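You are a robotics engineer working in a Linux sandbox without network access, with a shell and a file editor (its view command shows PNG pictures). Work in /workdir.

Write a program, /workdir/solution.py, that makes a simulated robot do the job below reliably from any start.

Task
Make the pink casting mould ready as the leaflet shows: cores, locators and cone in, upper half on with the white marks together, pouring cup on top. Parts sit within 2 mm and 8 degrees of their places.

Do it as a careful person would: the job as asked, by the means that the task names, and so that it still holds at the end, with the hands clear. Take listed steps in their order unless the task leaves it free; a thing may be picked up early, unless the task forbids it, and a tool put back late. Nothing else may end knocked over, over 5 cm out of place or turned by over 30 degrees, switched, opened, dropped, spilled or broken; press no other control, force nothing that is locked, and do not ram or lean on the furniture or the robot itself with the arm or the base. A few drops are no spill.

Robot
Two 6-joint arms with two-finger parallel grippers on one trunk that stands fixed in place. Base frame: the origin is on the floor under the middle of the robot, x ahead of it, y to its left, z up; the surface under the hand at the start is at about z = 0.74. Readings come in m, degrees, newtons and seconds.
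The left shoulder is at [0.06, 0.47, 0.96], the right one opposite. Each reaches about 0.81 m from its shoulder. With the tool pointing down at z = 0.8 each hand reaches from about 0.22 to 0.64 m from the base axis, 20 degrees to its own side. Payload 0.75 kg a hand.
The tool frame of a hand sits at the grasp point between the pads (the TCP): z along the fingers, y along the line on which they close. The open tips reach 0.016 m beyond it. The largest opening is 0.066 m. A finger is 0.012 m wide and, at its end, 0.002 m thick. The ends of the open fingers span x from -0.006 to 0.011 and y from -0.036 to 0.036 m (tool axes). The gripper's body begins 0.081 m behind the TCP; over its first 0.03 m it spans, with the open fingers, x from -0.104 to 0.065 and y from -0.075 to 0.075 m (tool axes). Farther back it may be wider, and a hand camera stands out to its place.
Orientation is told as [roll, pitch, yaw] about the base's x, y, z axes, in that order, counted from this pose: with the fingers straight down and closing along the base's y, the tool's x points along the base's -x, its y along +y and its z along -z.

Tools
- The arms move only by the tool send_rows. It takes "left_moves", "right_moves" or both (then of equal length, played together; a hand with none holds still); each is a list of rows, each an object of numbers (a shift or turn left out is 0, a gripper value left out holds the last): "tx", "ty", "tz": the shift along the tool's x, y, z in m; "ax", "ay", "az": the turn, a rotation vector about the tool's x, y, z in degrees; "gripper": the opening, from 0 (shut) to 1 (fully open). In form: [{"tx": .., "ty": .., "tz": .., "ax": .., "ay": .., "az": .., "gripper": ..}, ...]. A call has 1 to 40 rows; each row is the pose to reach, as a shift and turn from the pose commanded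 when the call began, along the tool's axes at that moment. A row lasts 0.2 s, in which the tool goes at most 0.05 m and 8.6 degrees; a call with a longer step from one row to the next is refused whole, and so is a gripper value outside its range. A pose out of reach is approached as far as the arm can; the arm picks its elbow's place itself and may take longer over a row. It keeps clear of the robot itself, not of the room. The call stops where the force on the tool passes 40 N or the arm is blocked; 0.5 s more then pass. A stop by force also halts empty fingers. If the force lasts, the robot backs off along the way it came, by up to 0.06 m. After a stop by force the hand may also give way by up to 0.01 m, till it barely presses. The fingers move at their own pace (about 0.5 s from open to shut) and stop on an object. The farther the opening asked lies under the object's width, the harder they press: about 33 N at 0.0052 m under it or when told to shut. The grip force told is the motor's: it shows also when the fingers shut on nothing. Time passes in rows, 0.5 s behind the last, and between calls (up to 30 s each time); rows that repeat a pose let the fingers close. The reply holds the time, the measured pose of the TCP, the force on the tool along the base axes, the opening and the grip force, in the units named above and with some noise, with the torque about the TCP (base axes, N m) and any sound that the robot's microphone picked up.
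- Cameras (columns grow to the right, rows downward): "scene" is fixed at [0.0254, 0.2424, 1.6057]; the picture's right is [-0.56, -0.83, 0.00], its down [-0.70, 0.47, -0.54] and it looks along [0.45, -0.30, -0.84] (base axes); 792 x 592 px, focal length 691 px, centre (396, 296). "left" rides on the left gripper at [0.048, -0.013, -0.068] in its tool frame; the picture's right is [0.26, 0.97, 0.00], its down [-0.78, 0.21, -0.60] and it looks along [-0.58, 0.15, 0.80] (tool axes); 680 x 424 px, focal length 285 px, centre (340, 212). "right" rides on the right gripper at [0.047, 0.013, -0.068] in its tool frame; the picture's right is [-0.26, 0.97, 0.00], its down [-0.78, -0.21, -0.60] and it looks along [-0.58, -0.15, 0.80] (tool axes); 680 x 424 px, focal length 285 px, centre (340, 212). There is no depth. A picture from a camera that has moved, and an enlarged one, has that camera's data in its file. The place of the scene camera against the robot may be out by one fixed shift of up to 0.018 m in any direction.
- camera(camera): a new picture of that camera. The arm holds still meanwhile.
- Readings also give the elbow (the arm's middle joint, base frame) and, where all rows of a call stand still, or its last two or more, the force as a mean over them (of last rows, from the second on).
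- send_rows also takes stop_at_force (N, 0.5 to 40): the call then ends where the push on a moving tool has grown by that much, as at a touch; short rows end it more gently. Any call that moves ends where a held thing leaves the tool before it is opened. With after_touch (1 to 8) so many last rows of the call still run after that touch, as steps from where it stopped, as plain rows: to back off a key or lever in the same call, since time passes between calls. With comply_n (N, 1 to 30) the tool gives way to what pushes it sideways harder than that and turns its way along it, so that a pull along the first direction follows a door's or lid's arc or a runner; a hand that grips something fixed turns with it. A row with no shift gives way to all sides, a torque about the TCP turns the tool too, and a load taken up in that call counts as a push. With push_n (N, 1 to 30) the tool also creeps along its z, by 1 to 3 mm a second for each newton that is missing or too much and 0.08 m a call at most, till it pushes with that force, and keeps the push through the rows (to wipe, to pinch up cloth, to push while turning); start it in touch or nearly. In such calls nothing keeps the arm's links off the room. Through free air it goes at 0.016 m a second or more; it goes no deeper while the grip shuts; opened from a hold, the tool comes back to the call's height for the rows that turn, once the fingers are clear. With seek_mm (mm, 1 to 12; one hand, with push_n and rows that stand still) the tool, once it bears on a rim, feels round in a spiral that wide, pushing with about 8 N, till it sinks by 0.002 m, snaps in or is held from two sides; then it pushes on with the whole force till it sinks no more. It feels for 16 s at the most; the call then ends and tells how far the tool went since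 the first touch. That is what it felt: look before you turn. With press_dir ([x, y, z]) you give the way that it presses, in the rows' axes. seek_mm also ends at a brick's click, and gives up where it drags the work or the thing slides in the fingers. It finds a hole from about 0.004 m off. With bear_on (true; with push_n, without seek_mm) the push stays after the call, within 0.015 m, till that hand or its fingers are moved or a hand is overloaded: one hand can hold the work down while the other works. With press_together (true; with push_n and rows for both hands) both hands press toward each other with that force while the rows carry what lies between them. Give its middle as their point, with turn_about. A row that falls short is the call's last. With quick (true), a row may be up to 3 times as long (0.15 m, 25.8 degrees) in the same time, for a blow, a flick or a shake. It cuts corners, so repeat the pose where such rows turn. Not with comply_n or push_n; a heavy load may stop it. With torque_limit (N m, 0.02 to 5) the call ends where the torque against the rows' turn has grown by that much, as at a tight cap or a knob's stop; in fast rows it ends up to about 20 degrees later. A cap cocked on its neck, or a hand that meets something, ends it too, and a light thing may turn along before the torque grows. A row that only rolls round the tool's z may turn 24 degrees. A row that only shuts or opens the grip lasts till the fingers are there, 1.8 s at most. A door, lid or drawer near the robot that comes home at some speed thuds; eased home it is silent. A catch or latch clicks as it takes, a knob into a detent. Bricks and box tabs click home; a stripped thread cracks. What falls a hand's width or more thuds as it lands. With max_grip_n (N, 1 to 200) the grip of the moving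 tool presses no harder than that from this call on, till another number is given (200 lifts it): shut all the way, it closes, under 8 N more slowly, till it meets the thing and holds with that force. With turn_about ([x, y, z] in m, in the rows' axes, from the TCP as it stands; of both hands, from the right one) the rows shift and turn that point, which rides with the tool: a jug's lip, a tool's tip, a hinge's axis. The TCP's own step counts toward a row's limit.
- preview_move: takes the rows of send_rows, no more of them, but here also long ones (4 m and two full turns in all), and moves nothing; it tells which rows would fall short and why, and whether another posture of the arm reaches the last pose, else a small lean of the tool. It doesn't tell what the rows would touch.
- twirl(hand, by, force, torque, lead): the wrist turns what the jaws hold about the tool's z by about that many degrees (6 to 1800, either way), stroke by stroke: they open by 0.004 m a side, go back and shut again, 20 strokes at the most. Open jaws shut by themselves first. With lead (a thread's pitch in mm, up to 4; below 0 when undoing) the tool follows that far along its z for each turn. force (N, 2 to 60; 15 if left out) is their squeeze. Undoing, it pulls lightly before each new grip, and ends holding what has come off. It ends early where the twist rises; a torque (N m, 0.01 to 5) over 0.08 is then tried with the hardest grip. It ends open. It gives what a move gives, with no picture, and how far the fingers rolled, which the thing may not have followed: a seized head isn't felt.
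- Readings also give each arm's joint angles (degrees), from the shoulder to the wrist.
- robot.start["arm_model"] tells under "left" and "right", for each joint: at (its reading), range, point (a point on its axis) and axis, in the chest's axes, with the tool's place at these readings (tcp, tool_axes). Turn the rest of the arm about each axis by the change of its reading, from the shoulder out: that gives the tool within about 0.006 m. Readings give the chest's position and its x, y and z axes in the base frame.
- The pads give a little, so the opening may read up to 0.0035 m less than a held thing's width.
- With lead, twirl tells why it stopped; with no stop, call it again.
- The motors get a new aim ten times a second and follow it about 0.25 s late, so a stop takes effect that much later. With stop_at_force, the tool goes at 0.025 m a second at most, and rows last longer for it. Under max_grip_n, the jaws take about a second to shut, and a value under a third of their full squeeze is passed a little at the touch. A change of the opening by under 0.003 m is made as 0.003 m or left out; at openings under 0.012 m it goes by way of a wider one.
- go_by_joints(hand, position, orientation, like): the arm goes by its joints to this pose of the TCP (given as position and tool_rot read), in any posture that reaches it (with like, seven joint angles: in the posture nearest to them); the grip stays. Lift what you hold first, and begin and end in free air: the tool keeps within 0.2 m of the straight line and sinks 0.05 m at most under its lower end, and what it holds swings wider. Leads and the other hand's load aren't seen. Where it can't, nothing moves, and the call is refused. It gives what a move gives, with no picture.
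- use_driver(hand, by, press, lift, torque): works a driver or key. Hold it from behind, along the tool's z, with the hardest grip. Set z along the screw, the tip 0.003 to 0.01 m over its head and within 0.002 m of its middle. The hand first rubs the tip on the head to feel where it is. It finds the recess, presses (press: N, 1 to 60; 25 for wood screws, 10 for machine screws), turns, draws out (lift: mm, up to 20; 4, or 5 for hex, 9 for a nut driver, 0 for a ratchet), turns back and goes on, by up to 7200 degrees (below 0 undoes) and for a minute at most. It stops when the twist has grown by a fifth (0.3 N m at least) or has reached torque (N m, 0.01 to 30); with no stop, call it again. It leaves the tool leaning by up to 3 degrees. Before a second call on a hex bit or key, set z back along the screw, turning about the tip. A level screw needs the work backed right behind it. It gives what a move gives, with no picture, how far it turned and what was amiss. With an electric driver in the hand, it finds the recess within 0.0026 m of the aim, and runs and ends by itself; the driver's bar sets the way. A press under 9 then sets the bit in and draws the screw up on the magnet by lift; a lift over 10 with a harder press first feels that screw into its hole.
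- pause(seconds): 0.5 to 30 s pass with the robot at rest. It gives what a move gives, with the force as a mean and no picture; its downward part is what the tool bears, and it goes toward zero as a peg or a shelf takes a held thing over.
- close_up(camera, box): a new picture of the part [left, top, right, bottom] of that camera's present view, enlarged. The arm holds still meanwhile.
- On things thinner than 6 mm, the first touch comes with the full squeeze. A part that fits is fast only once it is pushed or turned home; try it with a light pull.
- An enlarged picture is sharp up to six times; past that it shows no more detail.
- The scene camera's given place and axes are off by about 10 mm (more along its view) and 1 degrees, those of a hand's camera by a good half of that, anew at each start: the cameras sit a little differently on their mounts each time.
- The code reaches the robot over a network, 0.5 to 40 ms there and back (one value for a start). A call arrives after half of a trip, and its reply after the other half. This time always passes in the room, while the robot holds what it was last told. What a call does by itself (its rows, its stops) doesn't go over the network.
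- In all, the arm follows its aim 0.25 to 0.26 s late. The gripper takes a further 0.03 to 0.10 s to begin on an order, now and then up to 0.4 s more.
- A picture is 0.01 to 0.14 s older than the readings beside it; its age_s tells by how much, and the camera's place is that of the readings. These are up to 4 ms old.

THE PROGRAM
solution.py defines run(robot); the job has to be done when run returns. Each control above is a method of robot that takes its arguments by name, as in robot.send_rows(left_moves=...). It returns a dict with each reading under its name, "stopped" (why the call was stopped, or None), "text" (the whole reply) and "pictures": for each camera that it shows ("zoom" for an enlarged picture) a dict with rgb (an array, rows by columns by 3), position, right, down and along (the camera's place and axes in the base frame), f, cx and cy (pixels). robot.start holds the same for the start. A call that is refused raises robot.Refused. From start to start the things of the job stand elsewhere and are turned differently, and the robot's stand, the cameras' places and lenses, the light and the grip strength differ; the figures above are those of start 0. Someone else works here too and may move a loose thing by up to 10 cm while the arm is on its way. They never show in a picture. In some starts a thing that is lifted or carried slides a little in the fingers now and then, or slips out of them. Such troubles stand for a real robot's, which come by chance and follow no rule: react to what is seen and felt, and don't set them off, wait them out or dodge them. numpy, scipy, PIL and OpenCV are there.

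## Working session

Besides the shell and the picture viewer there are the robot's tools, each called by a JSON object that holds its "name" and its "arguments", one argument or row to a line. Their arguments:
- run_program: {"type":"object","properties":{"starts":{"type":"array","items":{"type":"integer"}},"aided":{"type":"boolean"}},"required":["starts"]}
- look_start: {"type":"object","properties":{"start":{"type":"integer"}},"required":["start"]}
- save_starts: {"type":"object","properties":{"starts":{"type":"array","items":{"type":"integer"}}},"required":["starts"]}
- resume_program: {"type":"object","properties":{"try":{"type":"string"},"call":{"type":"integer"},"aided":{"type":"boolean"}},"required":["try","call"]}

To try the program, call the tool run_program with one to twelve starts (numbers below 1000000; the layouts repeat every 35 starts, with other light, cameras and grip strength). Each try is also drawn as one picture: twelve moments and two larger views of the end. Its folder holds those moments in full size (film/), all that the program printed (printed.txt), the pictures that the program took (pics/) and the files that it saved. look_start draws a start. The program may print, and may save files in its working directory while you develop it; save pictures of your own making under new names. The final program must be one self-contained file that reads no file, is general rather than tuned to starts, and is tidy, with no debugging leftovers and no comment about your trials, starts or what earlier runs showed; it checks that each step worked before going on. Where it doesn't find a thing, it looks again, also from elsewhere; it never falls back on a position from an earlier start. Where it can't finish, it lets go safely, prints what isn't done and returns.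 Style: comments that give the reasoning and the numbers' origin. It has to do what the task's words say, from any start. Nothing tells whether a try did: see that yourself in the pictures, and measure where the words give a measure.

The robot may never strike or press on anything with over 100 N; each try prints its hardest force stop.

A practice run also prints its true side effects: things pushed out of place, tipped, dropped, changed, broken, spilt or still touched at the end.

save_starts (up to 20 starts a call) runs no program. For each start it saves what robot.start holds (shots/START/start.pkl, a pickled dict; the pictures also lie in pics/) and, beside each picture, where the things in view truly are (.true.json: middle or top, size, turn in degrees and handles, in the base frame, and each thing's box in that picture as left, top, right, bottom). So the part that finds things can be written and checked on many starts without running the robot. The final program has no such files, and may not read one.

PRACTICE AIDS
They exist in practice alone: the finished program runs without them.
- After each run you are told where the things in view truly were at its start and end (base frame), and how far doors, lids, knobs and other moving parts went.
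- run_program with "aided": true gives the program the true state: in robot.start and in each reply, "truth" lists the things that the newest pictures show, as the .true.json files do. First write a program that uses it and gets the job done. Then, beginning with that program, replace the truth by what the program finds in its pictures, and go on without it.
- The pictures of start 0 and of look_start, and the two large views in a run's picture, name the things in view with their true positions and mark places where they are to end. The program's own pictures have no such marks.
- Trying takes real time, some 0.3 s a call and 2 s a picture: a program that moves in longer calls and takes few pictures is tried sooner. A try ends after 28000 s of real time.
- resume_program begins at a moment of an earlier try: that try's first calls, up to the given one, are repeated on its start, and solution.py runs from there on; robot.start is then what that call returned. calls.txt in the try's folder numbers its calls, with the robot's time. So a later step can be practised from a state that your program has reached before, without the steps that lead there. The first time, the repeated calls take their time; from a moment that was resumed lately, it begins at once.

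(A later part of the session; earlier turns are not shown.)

{"name": "run_program", "arguments": {
  "starts": [0,1,4,6,7,9,11,16,18,20],
  "aided": true
}}

```text
start 0: the program ran to its end; ended at 976 s after 617 calls; force stops 0; side effects: none; picture: runs/017_start0/film.png
truly, at the start (base frame, m): lower mould half middle [0.46, -0.073, 0.762], turned -90.0 degrees; drop core middle [0.366, 0.066, 0.763], turned -53.0 degrees; drop core middle [0.329, -0.07, 0.751], turned 151.0 degrees; drop core middle [0.59, 0.225, 0.751], turned -28.0 degrees; drop core middle [0.325, 0.099, 0.751], turned 86.0 degrees; round core middle [0.344, -0.036, 0.763], turned -156.0 degrees; round core middle [0.347, 0.148, 0.763], turned 153.0 degrees; round core middle [0.403, 0.225, 0.763], turned 16.0 degrees; round core middle [0.484, 0.062, 0.763], turned -90.0 degrees; domed locator middle [0.445, 0.151, 0.762], turned -55.0 degrees; domed locator middle [0.417, 0.064, 0.762], turned 44.0 degrees; domed locator middle [0.56, 0.074, 0.762], turned -57.0 degrees; spreader cone middle [0.618, 0.028, 0.75], turned 142.0 degrees; upper mould half middle [0.515, -0.301, 0.773], turned 16.0 degrees; pouring cup middle [0.497, 0.215, 0.775], turned -152.0 degrees; mould board middle [0.46, -0.073, 0.753], turned -90.0 degrees
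truly, at the end (base frame, m): lower mould half middle [0.462, -0.073, 0.762], turned -89.0 degrees; upper mould half middle [0.462, -0.073, 0.793], turned -90.0 degrees; pouring cup middle [0.462, -0.072, 0.823], turned 101.0 degrees; folded work t-shirt middle [0.472, 0.441, 0.769], turned -89.0 degrees; folded work t-shirt middle [0.478, 0.433, 0.749], turned -91.0 degrees; polishing cloth middle [0.508, -0.547, 0.756], its own corners [[0.424, -0.513, 0.741], [0.404, -0.595, 0.742], [0.574, -0.545, 0.741], [0.545, -0.422, 0.741]], 32% lying open
143 ASIDE cone
150 LOSE cone [370. 180. 762.] lean 137
340 CANNOT PUT
342 ASIDE round core
349 LOSE round core [381. 170. 763.] lean 0
617 END 1717s cpu 32s pics 179 c1.1 d1 d1.1 d1.1 d1 r1.1 r1 r2 r1 r1 l1.1 l1.1 l1.1 u1 p1

start 1: the program ran to its end; ended at 1295 s after 751 calls; force stops 0; side effects: none; picture: runs/017_start1/film.png
truly, at the start (base frame, m): lower mould half middle [0.46, -0.073, 0.762], turned -90.0 degrees; drop core middle [0.383, 0.077, 0.763], turned 39.0 degrees; drop core middle [0.434, 0.108, 0.763], turned -115.0 degrees; drop core middle [0.346, 0.114, 0.763], turned -131.0 degrees; drop core middle [0.598, -0.143, 0.745], turned -82.0 degrees; round core middle [0.329, -0.012, 0.751], turned 172.0 degrees; round core middle [0.42, 0.169, 0.763], turned 77.0 degrees; round core middle [0.576, 0.146, 0.763], turned 155.0 degrees; round core middle [0.472, 0.073, 0.763], turned 64.0 degrees; domed locator middle [0.474, 0.148, 0.762], turned 9.0 degrees; domed locator middle [0.432, 0.062, 0.762], turned -90.0 degrees; domed locator middle [0.319, -0.081, 0.747], turned 91.0 degrees; spreader cone middle [0.563, 0.071, 0.764], turned 140.0 degrees; upper mould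 half middle [0.46, -0.298, 0.773], turned -55.0 degrees; pouring cup middle [0.53, 0.207, 0.775], turned -90.0 degrees; folded work t-shirt middle [0.472, 0.441, 0.769], turned -89.0 degrees
truly, at the end (base frame, m): lower mould half middle [0.458, -0.075, 0.762], turned -89.0 degrees; spreader cone middle [0.458, -0.075, 0.778], turned 118.0 degrees; upper mould half middle [0.459, -0.075, 0.793], turned -90.0 degrees; pouring cup middle [0.459, -0.076, 0.823], turned 172.0 degrees; folded work t-shirt middle [0.472, 0.441, 0.769], turned -89.0 degrees; folded work t-shirt middle [0.478, 0.433, 0.749], turned -91.0 degrees; polishing cloth middle [0.508, -0.547, 0.756], its own corners [[0.424, -0.513, 0.741], [0.404, -0.595, 0.742], [0.574, -0.545, 0.741], [0.545, -0.422, 0.741]], 32% lying open
214 CANNOT PUT
216 ASIDE drop core
225 LOSE drop core [370. 161. 763.] lean 0
301 ASIDE drop core
307 LOSE drop core [ 371. -198.  764.] lean 90
337 STOPPED send_rows stopped in row 5 (left hand): the held thing left the tool; the commande
338 restate left [ 0.1 -1.5 -0.4 -0.1  0.3  0.2]
751 END 2481s cpu 51s pics 204 c1 d1 d1.1 d1.1 d2 d1 r1 r1 r1 r1 l1.1 l1.1 l2.1 l1.1 u2.2 p1

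start 4: the program ran to its end; ended at 951 s after 607 calls; force stops 0; side effects: none; picture: runs/017_start4/film.png
truly, at the start (base frame, m): lower mould half middle [0.41, 0.027, 0.762], turned -90.0 degrees; drop core middle [0.317, 0.177, 0.763], turned -103.0 degrees; drop core middle [0.547, 0.203, 0.749], turned 94.0 degrees; drop core middle [0.324, 0.222, 0.763], turned -20.0 degrees; drop core middle [0.516, 0.152, 0.763], turned 34.0 degrees; round core middle [0.297, 0.142, 0.763], turned -33.0 degrees; round core middle [0.423, 0.338, 0.763], turned -139.0 degrees; round core middle [0.299, 0.339, 0.763], turned 13.0 degrees; round core middle [0.455, 0.158, 0.763], turned -29.0 degrees; domed locator middle [0.308, 0.259, 0.762], turned 3.0 degrees; domed locator middle [0.38, 0.143, 0.762], turned 76.0 degrees; domed locator middle [0.529, 0.027, 0.762], turned 74.0 degrees; spreader cone middle [0.486, 0.209, 0.764], turned -90.0 degrees; upper mould half middle [0.393, -0.214, 0.773], turned -6.0 degrees; pouring cup middle [0.513, 0.313, 0.775], turned -15.0 degrees; mould board middle [0.41, 0.027, 0.753], turned -90.0 degrees
truly, at the end (base frame, m): lower mould half middle [0.378, -0.019, 0.762], turned -87.0 degrees; spreader cone middle [0.378, -0.019, 0.778], turned -110.0 degrees; upper mould half middle [0.378, -0.018, 0.793], turned -88.0 degrees; pouring cup middle [0.378, -0.019, 0.823], turned -86.0 degrees; folded work t-shirt middle [0.422, 0.541, 0.769], turned -89.0 degrees; polishing cloth middle [0.458, -0.447, 0.756], its own corners [[0.374, -0.413, 0.741], [0.354, -0.495, 0.742], [0.524, -0.445, 0.741], [0.495, -0.322, 0.741]], 32% lying open; folded work t-shirt middle [0.428, 0.533, 0.749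], turned -91.0 degrees
144 ASIDE cone
150 LOSE cone [409. 181. 764.] lean 0
607 END 1537s cpu 44s pics 202 c0 c1 d1 d1 d1 d1 r1 r1 r1.1 r1.1 l1 l1 l1 u1 p1

start 6: the program ran to its end; ended at 977 s after 596 calls; force stops 0; side effects: none; picture: runs/017_start6/film.png
truly, at the start (base frame, m): lower mould half middle [0.41, -0.023, 0.762], turned -90.0 degrees; drop core middle [0.332, 0.112, 0.763], turned -80.0 degrees; drop core middle [0.291, -0.063, 0.763], turned -24.0 degrees; drop core middle [0.28, 0.21, 0.751], turned -30.0 degrees; drop core middle [0.559, -0.023, 0.745], turned -79.0 degrees; round core middle [0.528, -0.075, 0.763], turned -78.0 degrees; round core middle [0.383, 0.283, 0.763], turned -91.0 degrees; round core middle [0.293, 0.259, 0.763], turned 57.0 degrees; round core middle [0.366, 0.123, 0.763], turned -146.0 degrees; domed locator middle [0.539, 0.237, 0.75], turned 138.0 degrees; domed locator middle [0.398, 0.115, 0.762], turned -64.0 degrees; domed locator middle [0.244, -0.023, 0.747], turned 92.0 degrees; spreader cone middle [0.275, 0.149, 0.757], turned -125.0 degrees; upper mould half middle [0.478, -0.232, 0.773], turned -88.0 degrees; pouring cup middle [0.462, 0.22, 0.775], turned 93.0 degrees; mould board middle [0.41, -0.023, 0.753], turned -90.0 degrees
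truly, at the end (base frame, m): lower mould half middle [0.407, -0.022, 0.762], turned -87.0 degrees; spreader cone middle [0.408, -0.022, 0.778], turned -49.0 degrees; upper mould half middle [0.408, -0.022, 0.793], turned -87.0 degrees; pouring cup middle [0.408, -0.022, 0.823], turned -21.0 degrees; folded work t-shirt middle [0.422, 0.491, 0.769], turned -89.0 degrees; folded work t-shirt middle [0.428, 0.483, 0.749], turned -91.0 degrees; polishing cloth middle [0.458, -0.497, 0.756], its own corners [[0.374, -0.463, 0.741], [0.354, -0.545, 0.742], [0.524, -0.495, 0.741], [0.495, -0.372, 0.741]], 32% lying open
260 ASIDE drop core
267 LOSE drop core [ 331. -127.  759.] lean 90
304 CANNOT PUT
499   learn left [-3.2  1.3  0.3 -0.1 -0.2  1.9] False
596 END 1680s cpu 47s pics 181 c1.1 d1 d1.1 d1 d0 d1 r1.1 r1 r1 r1 l1.1 l1.1 l1 u1 p1

start 7: the program ran to its end; ended at 1669 s after 952 calls; force stops 0; side effects: none; picture: runs/017_start7/film.png
truly, at the start (base frame, m): lower mould half middle [0.46, -0.073, 0.762], turned -90.0 degrees; drop core middle [0.382, 0.062, 0.763], turned -80.0 degrees; drop core middle [0.595, -0.126, 0.751], turned -107.0 degrees; drop core middle [0.59, 0.254, 0.748], turned 166.0 degrees; drop core middle [0.323, 0.108, 0.751], turned 38.0 degrees; round core middle [0.449, 0.102, 0.763], turned 125.0 degrees; round core middle [0.316, 0.154, 0.747], turned 90.0 degrees; round core middle [0.481, 0.241, 0.763], turned 156.0 degrees; domed locator middle [0.414, 0.209, 0.762], turned 162.0 degrees; domed locator middle [0.416, 0.08, 0.762], turned 5.0 degrees; domed locator middle [0.593, -0.089, 0.75], turned -116.0 degrees; spreader cone middle [0.323, -0.006, 0.752], turned -157.0 degrees; upper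 mould half middle [0.44, -0.302, 0.773], turned -76.0 degrees; pouring cup middle [0.53, 0.207, 0.775], turned -90.0 degrees; mould board middle [0.46, -0.073, 0.753], turned -90.0 degrees; folded work t-shirt middle [0.472, 0.441, 0.769], turned -89.0 degrees
truly, at the end (base frame, m): lower mould half middle [0.461, -0.077, 0.762], turned -91.0 degrees; drop core middle [0.496, -0.112, 0.773], turned 44.0 degrees; drop core middle [0.427, -0.041, 0.773], turned -136.0 degrees; drop core middle [0.497, -0.042, 0.773], turned -46.0 degrees; drop core middle [0.426, -0.111, 0.773], turned -44.0 degrees; round core middle [0.461, -0.133, 0.773], turned 127.0 degrees; round core middle [0.517, -0.077, 0.773], turned 53.0 degrees; round core middle [0.462, -0.021, 0.773], turned -98.0 degrees; domed locator middle [0.489, -0.005, 0.776], turned 77.0 degrees; domed locator middle [0.645, -0.004, 0.75], turned -117.0 degrees; spreader cone middle [0.461, -0.077, 0.778], turned -159.0 degrees; upper mould half middle [0.44, -0.306, 0.773], turned -77.0 degrees; pouring cup middle [0.536, 0.202, 0.775], turned -91.0 degrees; folded work t-shirt middle [0.472, 0.441, 0.769], turned -89.0 degrees; folded work t-shirt middle [0.478, 0.433, 0.749], turned -91.0 degrees; polishing cloth middle [0.508, -0.547, 0.756], its own corners [[0.424, -0.513, 0.741], [0.404, -0.595, 0.742], [0.574, -0.545, 0.741], [0.545, -0.422, 0.741]], 32% lying open
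191 NO GRIP gap 2.7
191 LOSE drop core [376.  60. 762.] lean 0
229 STOPPED send_rows stopped in row 12 (right hand): the held thing left the tool; the comman
230 restate right [-0.1 -1.3 -0.7  0.3  0.2 -0.1]
231 NO GRIP gap 0.0
231 LOSE drop core [ 490. -101.  762.] lean 2
262 CANNOT PUT
Giving up: too many tries have failed.
Not done: 1 x locator
Not done: 1 x upper half
Not done: 1 x pouring cup
952 END 2957s cpu 90s pics 284 c1.1 d1.1 d1.1 d1 d0 d2.1 d1.1 r2.1 r1 r1 r1.1 l1.1 l1.1

start 9: the program ran to its end; ended at 1181 s after 719 calls; force stops 0; side effects: none; picture: runs/017_start9/film.png
truly, at the start (base frame, m): lower mould half middle [0.46, -0.073, 0.762], turned -90.0 degrees; drop core middle [0.399, 0.068, 0.763], turned 106.0 degrees; drop core middle [0.348, 0.103, 0.763], turned -50.0 degrees; drop core middle [0.609, 0.111, 0.745], turned -91.0 degrees; drop core middle [0.32, -0.051, 0.745], turned 92.0 degrees; round core middle [0.597, -0.104, 0.751], turned 11.0 degrees; round core middle [0.566, 0.187, 0.763], turned 103.0 degrees; round core middle [0.52, 0.181, 0.763], turned 77.0 degrees; round core middle [0.462, 0.065, 0.763], turned -23.0 degrees; domed locator middle [0.557, 0.155, 0.762], turned -91.0 degrees; domed locator middle [0.432, 0.062, 0.762], turned -90.0 degrees; domed locator middle [0.595, 0.061, 0.75], turned -47.0 degrees; spreader cone middle [0.325, -0.121, 0.757], turned -169.0 degrees; upper mould half middle [0.504, -0.298, 0.773], turned 21.0 degrees; pouring cup middle [0.374, 0.181, 0.775], turned -9.0 degrees; mould board middle [0.46, -0.073, 0.753], turned -90.0 degrees
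truly, at the end (base frame, m): lower mould half middle [0.458, -0.077, 0.762], turned -88.0 degrees; spreader cone middle [0.459, -0.076, 0.778], turned 108.0 degrees; upper mould half middle [0.458, -0.076, 0.793], turned -88.0 degrees; pouring cup middle [0.458, -0.076, 0.823], turned -99.0 degrees; folded work t-shirt middle [0.472, 0.441, 0.769], turned -89.0 degrees; folded work t-shirt middle [0.478, 0.433, 0.749], turned -91.0 degrees; polishing cloth middle [0.508, -0.547, 0.756], its own corners [[0.424, -0.513, 0.741], [0.404, -0.595, 0.742], [0.574, -0.545, 0.741], [0.545, -0.422, 0.741]], 32% lying open
195 CANNOT PUT
197 ASIDE drop core
204 LOSE drop core [280. 129. 751.] lean 0
262 ASIDE drop core
268 LOSE drop core [ 280. -127.  752.] lean 90
342 ASIDE drop core
350 LOSE drop core [280. 190. 747.] lean 90
719 END 1961s cpu 61s pics 200 c1.1 d1.1 d1 d1 d1 d1 r1 r1.1 r1.1 r1.1 r1 l1 l1.1 l1 u1 p1

start 11: the program ran to its end; ended at 1073 s after 682 calls; force stops 0; side effects: none; picture: runs/017_start11/film.png
truly, at the start (base frame, m): lower mould half middle [0.46, -0.073, 0.762], turned -90.0 degrees; drop core middle [0.382, 0.062, 0.763], turned -80.0 degrees; drop core middle [0.59, 0.114, 0.751], turned -93.0 degrees; drop core middle [0.548, 0.186, 0.763], turned -79.0 degrees; drop core middle [0.576, 0.026, 0.763], turned 33.0 degrees; round core middle [0.323, -0.08, 0.747], turned -92.0 degrees; round core middle [0.478, 0.223, 0.763], turned -143.0 degrees; round core middle [0.605, 0.178, 0.747], turned -92.0 degrees; round core middle [0.494, 0.049, 0.763], turned 69.0 degrees; domed locator middle [0.353, 0.169, 0.762], turned 171.0 degrees; domed locator middle [0.432, 0.062, 0.762], turned -90.0 degrees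; domed locator middle [0.595, 0.084, 0.75], turned -142.0 degrees; spreader cone middle [0.536, 0.109, 0.764], turned -90.0 degrees; upper mould half middle [0.534, -0.314, 0.773], turned 90.0 degrees; pouring cup middle [0.45, 0.123, 0.775], turned -18.0 degrees; mould board middle [0.46, -0.073, 0.753], turned -90.0 degrees
truly, at the end (base frame, m): lower mould half middle [0.463, -0.076, 0.762], turned -91.0 degrees; spreader cone middle [0.463, -0.076, 0.778], turned -76.0 degrees; upper mould half middle [0.463, -0.076, 0.793], turned -90.0 degrees; pouring cup middle [0.463, -0.076, 0.823], turned 13.0 degrees; folded work t-shirt middle [0.472, 0.441, 0.769], turned -89.0 degrees; folded work t-shirt middle [0.478, 0.433, 0.749], turned -91.0 degrees; polishing cloth middle [0.508, -0.547, 0.756], its own corners [[0.424, -0.513, 0.741], [0.404, -0.595, 0.742], [0.574, -0.545, 0.741], [0.545, -0.422, 0.741]], 32% lying open
184   seated drop core False 0.25 0.48 0.4 2.9 TRUE [-0.1 -1.1  2. ] t6
184 LOSE drop core [ 495. -109.  773.] lean 0
347 CANNOT PUT
349 ASIDE round core
355 LOSE round core [ 371. -209.  764.] lean 18
444 CANNOT PUT
446 ASIDE round core
682 END 1822s cpu 37s pics 202 c1 d1 d1 d1 d1 r1 r0 r1 r1 r1.1 r1 l1.1 l1 l1.1 l2.1 u1 p1

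start 16: the program ran to its end; ended at 1562 s after 987 calls; force stops 0; side effects: none; picture: runs/017_start16/film.png
truly, at the start (base frame, m): lower mould half middle [0.51, -0.073, 0.762], turned -90.0 degrees; drop core middle [0.444, 0.045, 0.763], turned 30.0 degrees; drop core middle [0.403, 0.089, 0.763], turned -172.0 degrees; drop core middle [0.458, 0.131, 0.763], turned -3.0 degrees; drop core middle [0.393, -0.028, 0.763], turned 133.0 degrees; round core middle [0.457, -0.199, 0.763], turned -116.0 degrees; round core middle [0.408, 0.147, 0.763], turned -130.0 degrees; round core middle [0.505, 0.116, 0.763], turned -70.0 degrees; round core middle [0.518, 0.066, 0.763], turned 153.0 degrees; domed locator middle [0.364, 0.202, 0.747], turned -90.0 degrees; domed locator middle [0.482, 0.062, 0.762], turned -90.0 degrees; domed locator middle [0.537, 0.112, 0.762], turned -50.0 degrees; spreader cone middle [0.618, 0.103, 0.764], turned -79.0 degrees; upper mould half middle [0.511, -0.326, 0.773], turned 90.0 degrees; pouring cup middle [0.654, 0.152, 0.76], turned 174.0 degrees; mould board middle [0.51, -0.073, 0.753], turned -90.0 degrees
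truly, at the end (base frame, m): lower mould half middle [0.513, -0.074, 0.762], turned -91.0 degrees; drop core middle [0.478, -0.108, 0.773], turned -46.0 degrees; drop core middle [0.478, -0.038, 0.773], turned -136.0 degrees; drop core middle [0.548, -0.039, 0.773], turned 134.0 degrees; round core middle [0.512, -0.13, 0.773], turned -144.0 degrees; round core middle [0.569, -0.074, 0.773], turned -132.0 degrees; round core middle [0.457, -0.073, 0.773], turned -29.0 degrees; round core middle [0.514, -0.018, 0.773], turned 164.0 degrees; domed locator middle [0.54, -0.002, 0.776], turned -46.0 degrees; spreader cone middle [0.513, -0.074, 0.778], turned -12.0 degrees; upper mould half middle [0.513, -0.074, 0.793], turned -90.0 degrees; pouring cup middle [0.513, -0.074, 0.823], turned -145.0 degrees; folded work t-shirt middle [0.522, 0.441, 0.769], turned -89.0 degrees; folded work t-shirt middle [0.528, 0.433, 0.749], turned -91.0 degrees; polishing cloth middle [0.558, -0.547, 0.756], its own corners [[0.474, -0.513, 0.741], [0.454, -0.595, 0.742], [0.624, -0.545, 0.741], [0.595, -0.422, 0.741]], 32% lying open
163 CANNOT PUT
165 ASIDE cone
171 LOSE cone [ 332. -130.  752.] lean 0
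202 CANNOT PUT
226 STOPPED send_rows stopped in row 5 (right hand): the held thing left the tool; the command
227 restate right [-0.  -1.4 -0.9  0.1  0.6 -0. ]
228 NO GRIP gap 0.0
987 END 2762s cpu 102s pics 273 c1.1 c1.1 c1 d1 d1 d1 d1 d1 r1.1 r1 r1 r1 l1 l1.1 l1 u1 p2

start 18: the program ran to its end; ended at 967 s after 589 calls; force stops 0; side effects: none; picture: runs/017_start18/film.png
truly, at the start (base frame, m): lower mould half middle [0.395, -0.056, 0.762], turned -1.0 degrees; drop core middle [0.332, 0.062, 0.763], turned -80.0 degrees; drop core middle [0.368, 0.109, 0.763], turned -60.0 degrees; drop core middle [0.47, 0.125, 0.763], turned 119.0 degrees; drop core middle [0.276, -0.085, 0.751], turned -123.0 degrees; round core middle [0.33, 0.109, 0.763], turned -90.0 degrees; round core middle [0.383, 0.243, 0.763], turned -91.0 degrees; round core middle [0.417, 0.208, 0.763], turned -164.0 degrees; round core middle [0.434, 0.062, 0.763], turned -90.0 degrees; domed locator middle [0.529, 0.142, 0.762], turned -46.0 degrees; domed locator middle [0.382, 0.062, 0.762], turned -90.0 degrees; domed locator middle [0.55, -0.004, 0.75], turned 14.0 degrees; spreader cone middle [0.527, -0.135, 0.764], turned -28.0 degrees; upper mould half middle [0.425, -0.286, 0.773], turned -179.0 degrees; pouring cup middle [0.52, 0.202, 0.775], turned 90.0 degrees; mould board middle [0.41, -0.073, 0.753], turned -90.0 degrees
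truly, at the end (base frame, m): lower mould half middle [0.397, -0.053, 0.762], turned -1.0 degrees; spreader cone middle [0.396, -0.053, 0.778], turned 0.0 degrees; upper mould half middle [0.396, -0.053, 0.793], turned -1.0 degrees; pouring cup middle [0.397, -0.053, 0.823], turned 89.0 degrees; folded work t-shirt middle [0.422, 0.441, 0.769], turned -89.0 degrees; folded work t-shirt middle [0.428, 0.433, 0.749], turned -91.0 degrees; polishing cloth middle [0.458, -0.547, 0.756], its own corners [[0.374, -0.513, 0.741], [0.354, -0.595, 0.742], [0.524, -0.545, 0.741], [0.495, -0.422, 0.741]], 32% lying open
143 missing {'locator': 1}
497 ASIDE locator
504 LOSE locator [330. 120. 762.] lean 0
589 END 1801s cpu 31s pics 189 c1 d1 d1 d1 d1 r1.1 r1 r1 r1 l1 l2.2 l4.4 l1 u1 p1

start 20: the program ran to its end; ended at 1000 s after 637 calls; force stops 0; side effects: none; picture: runs/017_start20/film.png
truly, at the start (base frame, m): lower mould half middle [0.46, -0.023, 0.762], turned -90.0 degrees; drop core middle [0.382, 0.112, 0.763], turned -80.0 degrees; drop core middle [0.35, -0.046, 0.763], turned -2.0 degrees; drop core middle [0.53, 0.187, 0.763], turned 80.0 degrees; drop core middle [0.535, 0.103, 0.763], turned -161.0 degrees; round core middle [0.324, 0.058, 0.751], turned -58.0 degrees; round core middle [0.479, 0.205, 0.763], turned -120.0 degrees; round core middle [0.557, 0.278, 0.763], turned -23.0 degrees; round core middle [0.484, 0.112, 0.763], turned -90.0 degrees; domed locator middle [0.317, 0.208, 0.747], turned -80.0 degrees; domed locator middle [0.432, 0.112, 0.762], turned -90.0 degrees; domed locator middle [0.574, 0.006, 0.762], turned -40.0 degrees; spreader cone middle [0.616, 0.137, 0.75], turned 114.0 degrees; upper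 mould half middle [0.486, -0.271, 0.773], turned 89.0 degrees; pouring cup middle [0.628, 0.224, 0.759], turned 90.0 degrees; mould board middle [0.46, -0.023, 0.753], turned -90.0 degrees
truly, at the end (base frame, m): lower mould half middle [0.462, -0.025, 0.762], turned -90.0 degrees; spreader cone middle [0.461, -0.025, 0.778], turned 110.0 degrees; upper mould half middle [0.462, -0.025, 0.793], turned -90.0 degrees; pouring cup middle [0.462, -0.025, 0.823], turned 44.0 degrees; folded work t-shirt middle [0.472, 0.491, 0.769], turned -89.0 degrees; folded work t-shirt middle [0.478, 0.483, 0.749], turned -91.0 degrees; polishing cloth middle [0.508, -0.497, 0.756], its own corners [[0.424, -0.463, 0.741], [0.404, -0.545, 0.742], [0.574, -0.495, 0.741], [0.545, -0.372, 0.741]], 32% lying open
223   confirm drop core 0.02 False [-0.2  2.   0.  -0.  -0.   2. ] TRUE [35.2 52.1 -0. ] t0
223 LOSE drop core [378. 114. 763.] lean 0
391 CANNOT PUT
393 ASIDE round core
400 LOSE round core [371. 138. 763.] lean 0
527   confirm locator 0.19 False [-2.2  5.1 -0.   0.  -0.  -0.1] TRUE [  3.9 -10.7   0.1] t90
527 LOSE locator [370.  69. 759.] lean 90
637 END 1761s cpu 32s pics 191 c1.1 d1 d1.1 d1.1 d1 r2 r1 r1.1 r1.1 r1.1 l1.1 l1.1 l1 u1 p1
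```

```bash
cd /workdir; grep -v TEXT runs/017_start7/log.txt | grep -v "learn\|carried" | sed -n '/ 6[0-9][0-9] /,$p' | cut -c1-170 | head -150
```

```text
 602   settle [-0.2  0.3 -5.7] -> [ 1.2 -0.1 -0.4 -0.   0.2 -0.2] 2
 604   gap 12.5
 605   held 0.83 0.84 0.82 [-0.4 -0.1  0.4  1.3  0.3  0.4] gap 12.5 TRUE [ 0.9 -0.1  0.5] t1
 605 INSERT round core [  0. -56. -10.] tilt 15 camup
 609   held 0.71 0.70 0.70 [-0.1  0.   0.3 -0.   0.2 -0. ] gap 12.5 TRUE [ 2.8 -0.6  1.2] t0
 615   swing from [ 3.1 -4.   7.4] calls 4 to [ 4.5 -4.4  8.7]
 617 restate left [-0.2 -1.4  0.4  0.5 -0.5 -0.1]
 618   seek [ 8.4 -3.2 -2.8 -0.1 -0.5  0.4] dt 18
 620   held 0.76 0.79 0.72 [ 0.2 -0.2 -3.9  0.  -5.2 -0. ] gap 12.7 TRUE [ 2.  -0.3  0.6] t3
 620   down False [14.1 -9.6  5.8] [13.8 -7.7  9.6  3.5 -0.6  0.2] [1.8, -2.2, 11.7] TRUE [ 2.  -0.3  0.6] t3
 622   held 0.68 0.71 0.70 [ 0.2  0.1 -0.2 -0.3  0.2 -0.1] gap 12.7 TRUE [ 1.2 -0.6 -0.1] t1
 627   swing from [ 1.1 -0.3  6. ] calls 3 to [0.3 0.2 1.5]
 629   held 0.76 0.77 0.78 [ 0.1  0.  -0.2 -0.2  0.5 -0.1] gap 12.7 TRUE [ 1.8 -0.6 -0. ] t1
 629   down True [0.4 0.1 0.8] [ 0.4 -0.1  1.1 -0.8 -0.4  0.1] [-3.2, 4.0, 2.6] TRUE [ 1.8 -0.6 -0. ] t1
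 633   seated round core True 0.73 0.73 0.2 1.5 TRUE [ 2.7 -1.2  0. ] t0
 633 PICK round core [445. 100. 763.] lean 0 left tilt 20 camup roll 0 width 13.9 
 635   confirm round core 0.83 True [ 2.3 -3.1  0.4  0.   0.   0. ] TRUE [ 1.  -1.1 -0.4] t0
 639   settle [-1.5 -0.8  1.6] -> [-0.4 -0.7  1.5  0.1 -0.2  0.1] 2
 641   gap 12.5
 642   held 0.82 0.83 0.84 [-0.5  0.2 -0.3  0.2  0.2  0.1] gap 12.5 TRUE [ 0.  -1.5 -0.3] t0
 642 INSERT round core [ 56.   0. -10.] tilt 20 camup
 646   held 0.77 0.76 0.55 [-0.  -0.   0.1 -0.   0.3 -0. ] gap 12.5 TRUE [ 2.  -2.   1.2] t0
 651   swing from [ 2.3 -3.1  8.5] calls 3 to [-0.4 -0.1  2.2]
 653   held 0.78 0.77 0.78 [-1.   0.   0.3  0.1 -3.9  0. ] gap 12.3 TRUE [ 2.  -2.3  1.5] t0
 653   down True [-0.1  0.1  1.1] [-0.3  1.7  0.5  3.8  0.1 -0.1] [1.6, -2.5, 1.8] TRUE [ 2.  -2.3  1.5] t0
 657   seated round core True 0.74 0.75 0.1 1.4 TRUE [1.6 0.2 0. ] t0
 657 PICK round core [312. 153. 747.] lean 90 left tilt 0 camup roll 0 width 14.0 
 659   confirm round core 0.71 True [ 1.   1.5  1.3  0.  -0.   1. ] TRUE [-2.7 -2.1 -1.3] t90
 661   settle [ 0.2 -0.6  1.3] -> [ 0.2 -0.6  1.3 -0.4 -0.2  0.1] 0
 663   gap 12.9
 664   held 0.89 0.89 0.76 [ 0.1  0.1 -0.1  0.  -0.3  0.5] gap 12.9 TRUE [-2.7 -2.1 -2.1] t90
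 667   held 0.91 0.91 0.91 [ 0.  -0.  -0.1 -0.  -0.1 -0. ] gap 12.9 TRUE [-0.9  0.4 -0.7] t90
 667 SET DOWN round core [370.  20. 759.] lean 90 tilt 0
 672   at [ 0.7 -0.4 -0.  -0.1 -0.1  0.3]
 672 PICK round core [371.  20. 759.] lean 90 right tilt 45 camup roll 0 width 14.0 
 678   confirm round core 0.79 True [-0.2 -0.3  0.2 -0.  -0.  -0.6] TRUE [ 0.1 -0.2 -0.2] t90
 680   settle [-1.  -0.2  0.6] -> [-1.  -0.2  0.6  0.  -0.  -0. ] 0
 682   gap 12.7
 683   held 0.91 0.91 0.91 [-0.1  0.1  0.   0.   0.4 -0. ] gap 12.7 TRUE [-0.4  0.   0.7] t90
 683 INSERT round core [  0.  56. -10.] tilt 45 camdown
 688   held 0.79 0.79 0.59 [ 0.1 -0.  -0.1 -0.  -0.4  0. ] gap 12.7 TRUE [ 1.4 -1.1  0.3] t180
 692   swing from [2.  0.4 5.2] calls 3 to [-0.3  0.4  0.4]
 693   held 0.91 0.91 0.53 [ 0.1  0.  -0.  -0.2  0.1  0.2] gap 12.7 TRUE [ 1.7 -1.1 -0.4] t180
 693   down True [-0.3  0.4  0.4] [-0.3  0.2  0.4 -0.2  0.3  0.1] [1.4, 0.8, 1.1] TRUE [ 1.7 -1.1 -0.4] t180
 697   seated round core True 0.66 0.66 0.2 1.7 TRUE [ 1.  -1.1  0. ] t180
 697 PICK round core [478. 239. 763.] lean 0 left tilt 40 camdown roll -0 width 13.9 
 701   confirm round core 0.12 False [ 0.   1.6 -0.   0.   0.   0. ] TRUE [ 4.3 -6.6  0. ] t0
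 701 LOSE round core [478. 239. 763.] lean 0
 701 examine [478.2 239.2 763. ]
 706   recognise round core [484. 235. 764.] lean 1 0.38 TRUE [-1.3 -0.8 -1. ] t0
 706   gap 65.9
 706 PICK round core [484. 235. 763.] lean 0 left tilt 40 camdown roll 0 width 14.0 
 709   confirm round core 0.74 True [1.8 1.5 0.9 0.  0.  0. ] TRUE [-3.1 -2.3 -0.9] t0
 711   settle [-1.   0.3 -0.3] -> [-1.   0.3 -0.3  0.3 -0.   0. ] 0
 713   gap 12.7
 714   held 0.83 0.82 0.48 [ 0.2 -0.  -1.2  0.4  0.1 -0.3] gap 12.7 TRUE [-2.1 -2.4 -1.6] t1
 714 INSERT round core [-56.   0. -10.] tilt 40 camdown
 719   held 0.81 0.81 0.81 [ 0.2  0.  -0.2  0.1  0.  -0.1] gap 12.7 TRUE [ 0.4 -0.7 -0.2] t0
 725   swing from [ 0.3 -0.7  4.8] calls 4 to [ 0.8 -1.7  7.7]
 727 STOPPED send_rows stopped in row 2 (left hand): it sank and bears again, or is held from two sides; the commanded pose is now the measured one
 727 restate left [-0.1 -0.7 -0.1  0.1 -0.2 -0.1]
 728   seek [ 0.4  0.5 -8.2  0.3  0.   0.2] dt 5
 729   held 0.90 0.90 0.90 [-0.4 -0.1  0.7  0.1  4.  -0.1] gap 12.7 TRUE [-1.   0.8  0.4] t4
 729   down True [ 1.2 -1.1 -0.5] [ 1.  -1.2 -0.7  3.3  1.5  0. ] [0.3, 0.7, 4.3] TRUE [-1.   0.8  0.4] t4
 733   seated round core True 0.78 0.78 0.2 0.7 TRUE [0.3 0.1 0. ] t0
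 733 PICK locator [588. -91. 750.] lean 0 right tilt 20 camdown roll 0 width 13.9 
 738   confirm locator 0.10 False [ 2.6  0.5 -0.3  0.   0.   0. ] TRUE [49.2 84.7  0.3] t0
 738 LOSE locator [588. -91. 750.] lean 0
 738 examine [587.8 -91.1 750. ]
 740 survey 4 ()
 748 examine [634. -12. 762.]
 753   recognise locator [639.  -4. 750.] lean 1 0.97 TRUE [ 0.5 -1.5  0.3] t0
 753 missing {}
 753   gap 65.9
 753 PICK locator [412.  78. 762.] lean 0 left tilt 20 camdown roll 0 width 13.8 
 758   confirm locator 0.91 True [ 5.1 -3.   0.6  0.   0.   0. ] TRUE [-2.7 -0.1 -0.6] t0
 762   settle [0.8 1.4 0.6] -> [-1.3  0.9  0.1  0.2  0.1  0.4] 2
 764   gap 12.7
 765   held 0.98 0.99 0.99 [-0.2 -0.  -0.2  0.3  2.1 -0.1] gap 12.7 TRUE [-2.3 -0.6 -0.9] t0
 765 INSERT locator [-26.3 -72.4  -6. ] tilt 22 camdown
 770   held 0.72 0.72 0.73 [ 0.1 -0.1 -0.2 -0.2  0.5  0.1] gap 12.7 TRUE [ 0.1 -1.1  0.2] t3
 776   swing from [0.2 0.1 4.1] calls 4 to [ 1.5 -2.3  6.2]
 778 STOPPED send_rows stopped in row 2 (left hand): it sank and bears again, or is held from two sides; the commanded pose is now the measured one
 778 restate left [-0.  -0.6 -0.2 -0.1 -0.3 -0. ]
 779   seek [-4.6  4.6 -5.4  0.2 -0.   0.5] dt 8
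 780   held 0.70 0.74 0.20 [-0.2  0.1  0.  -0.1 -1.6  0. ] gap 12.7 TRUE [ 0.4 -0.3  0.2] t10
 780   down True [-3.1  2.4  0.8] [-2.8  2.   0.9 -1.8 -1.5  0.4] [-2.7, 2.4, 2.3] TRUE [ 0.4 -0.3  0.2] t10
 784   seated locator True 0.95 0.98 0.9 2.1 TRUE [-1.5  2.1  1. ] t10
 784 PICK locator [411. 207. 762.] lean 0 left tilt 30 camup roll -0 width 13.9 
 787   confirm locator 0.05 False [-3.9  1.   0.   0.   0.   0. ] TRUE [ 8.4 -5.1  0. ] t0
 787 LOSE locator [411. 207. 762.] lean 0
 787 examine [411.  207.3 762. ]
 792   recognise locator [420. 203. 765.] lean 2 0.82 TRUE [-4.3 -0.2 -2.6] t0
 792   gap 65.9
 792 PICK locator [420. 203. 762.] lean 0 left tilt 30 camup roll -0 width 13.9 
 795   confirm locator 0.89 True [-2.5  1.1 -1.   0.   0.   0. ] TRUE [-1.7 -1.3  1. ] t0
 798   settle [-0.2  0.9  1.7] -> [-1.   0.1 -0.4  0.1  0.   0.2] 1
 800   gap 12.5
 801   held 0.92 0.92 0.92 [ 1.1 -0.  -1.4 -0.1  0.9 -0. ] gap 12.5 TRUE [-1.  -1.3 -1.3] t1
 801 INSERT locator [72.4 26.3 -6. ] tilt 29 camup
 806   held 0.90 0.90 0.90 [-0.1 -0.  -0.1  0.  -1.   0. ] gap 12.5 TRUE [-0.1 -0.7 -0.4] t0
 810   swing from [-0.1 -2.8  7.1] calls 3 to [ 0.6 -1.3  6.3]
 812 STOPPED send_rows stopped in row 2 (left hand): it sank and bears again, or is held from two sides; the commanded pose is now the measured one
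 812 restate left [ 0.  -0.6 -0.1  0.3 -0.2 -0.1]
 813   seek [ 0.3  0.6 -5.3 -0.  -0.2  0.3] dt 11
 814   held 0.81 0.78 0.82 [ 0.  -0.  -0.4  0.1 -0.4  0. ] gap 12.5 TRUE [-0.2  0.  -0.2] t0
 814   down True [ 0.9 -0.7  1. ] [ 0.7 -0.5  1.4  0.2 -0.2  0.1] [0.3, 0.4, 6.0] TRUE [-0.2  0.  -0.2] t0
 818   seated locator True 0.91 0.95 0.2 2.4 TRUE [ 0.1 -0.6  0. ] t0
 818 survey 12 ()
 853   upper [ 434.9 -307.5  751.2] lean 0.6 score 0.77 TRUE [-0.4 -0.1  0.8] t0
 853 examine [558. 196. 762.]
 858   recognise pouring cup [533. 201. 776.] lean 0 0.51 TRUE [-2.8 -0.7 -0.9] t0
 858 examine [638.  -4. 762.]
 862   recognise locator [641.  -7. 749.] lean 1 0.93 TRUE [-1.9  1.2  0.6] t0
 862 missing {}
 862 survey 12 ()
 896   upper [ 435.1 -307.8  751. ] lean 0.4 score 0.76 TRUE [-0.5  0.1  1. ] t0
 896 examine [554. 196. 762.]
 901   recognise pouring cup [533. 201. 776.] lean 0 0.51 TRUE [-2.5 -0.8 -0.7] t0
 901 examine [638.  -6. 762.]
 905   recognise locator [641.  -7. 750.] lean 1 0.88 TRUE [-1.8  0.7  0.3] t0
 905 missing {}
 905 survey 12 ()
 939   upper [ 434.9 -307.7  751.2] lean 0.6 score 0.74 TRUE [-0.3  0.   0.8] t0
 939 examine [538. 198. 762.]
 945   recognise pouring cup [533. 201. 776.] lean 2 0.49 TRUE [-2.1 -0.3 -0.5] t0
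 945 examine [638.  -6. 762.]
 950   recognise locator [642.  -6. 748.] lean 0 0.78 TRUE [-2.   0.5  1.5] t0
 950 missing {}
 952 END 2957s cpu 90s pics 284 c1.1 d1.1 d1.1 d1 d0 d2.1 d1.1 r2.1 r1 r1 r1.1 l1.1 l1.1
```

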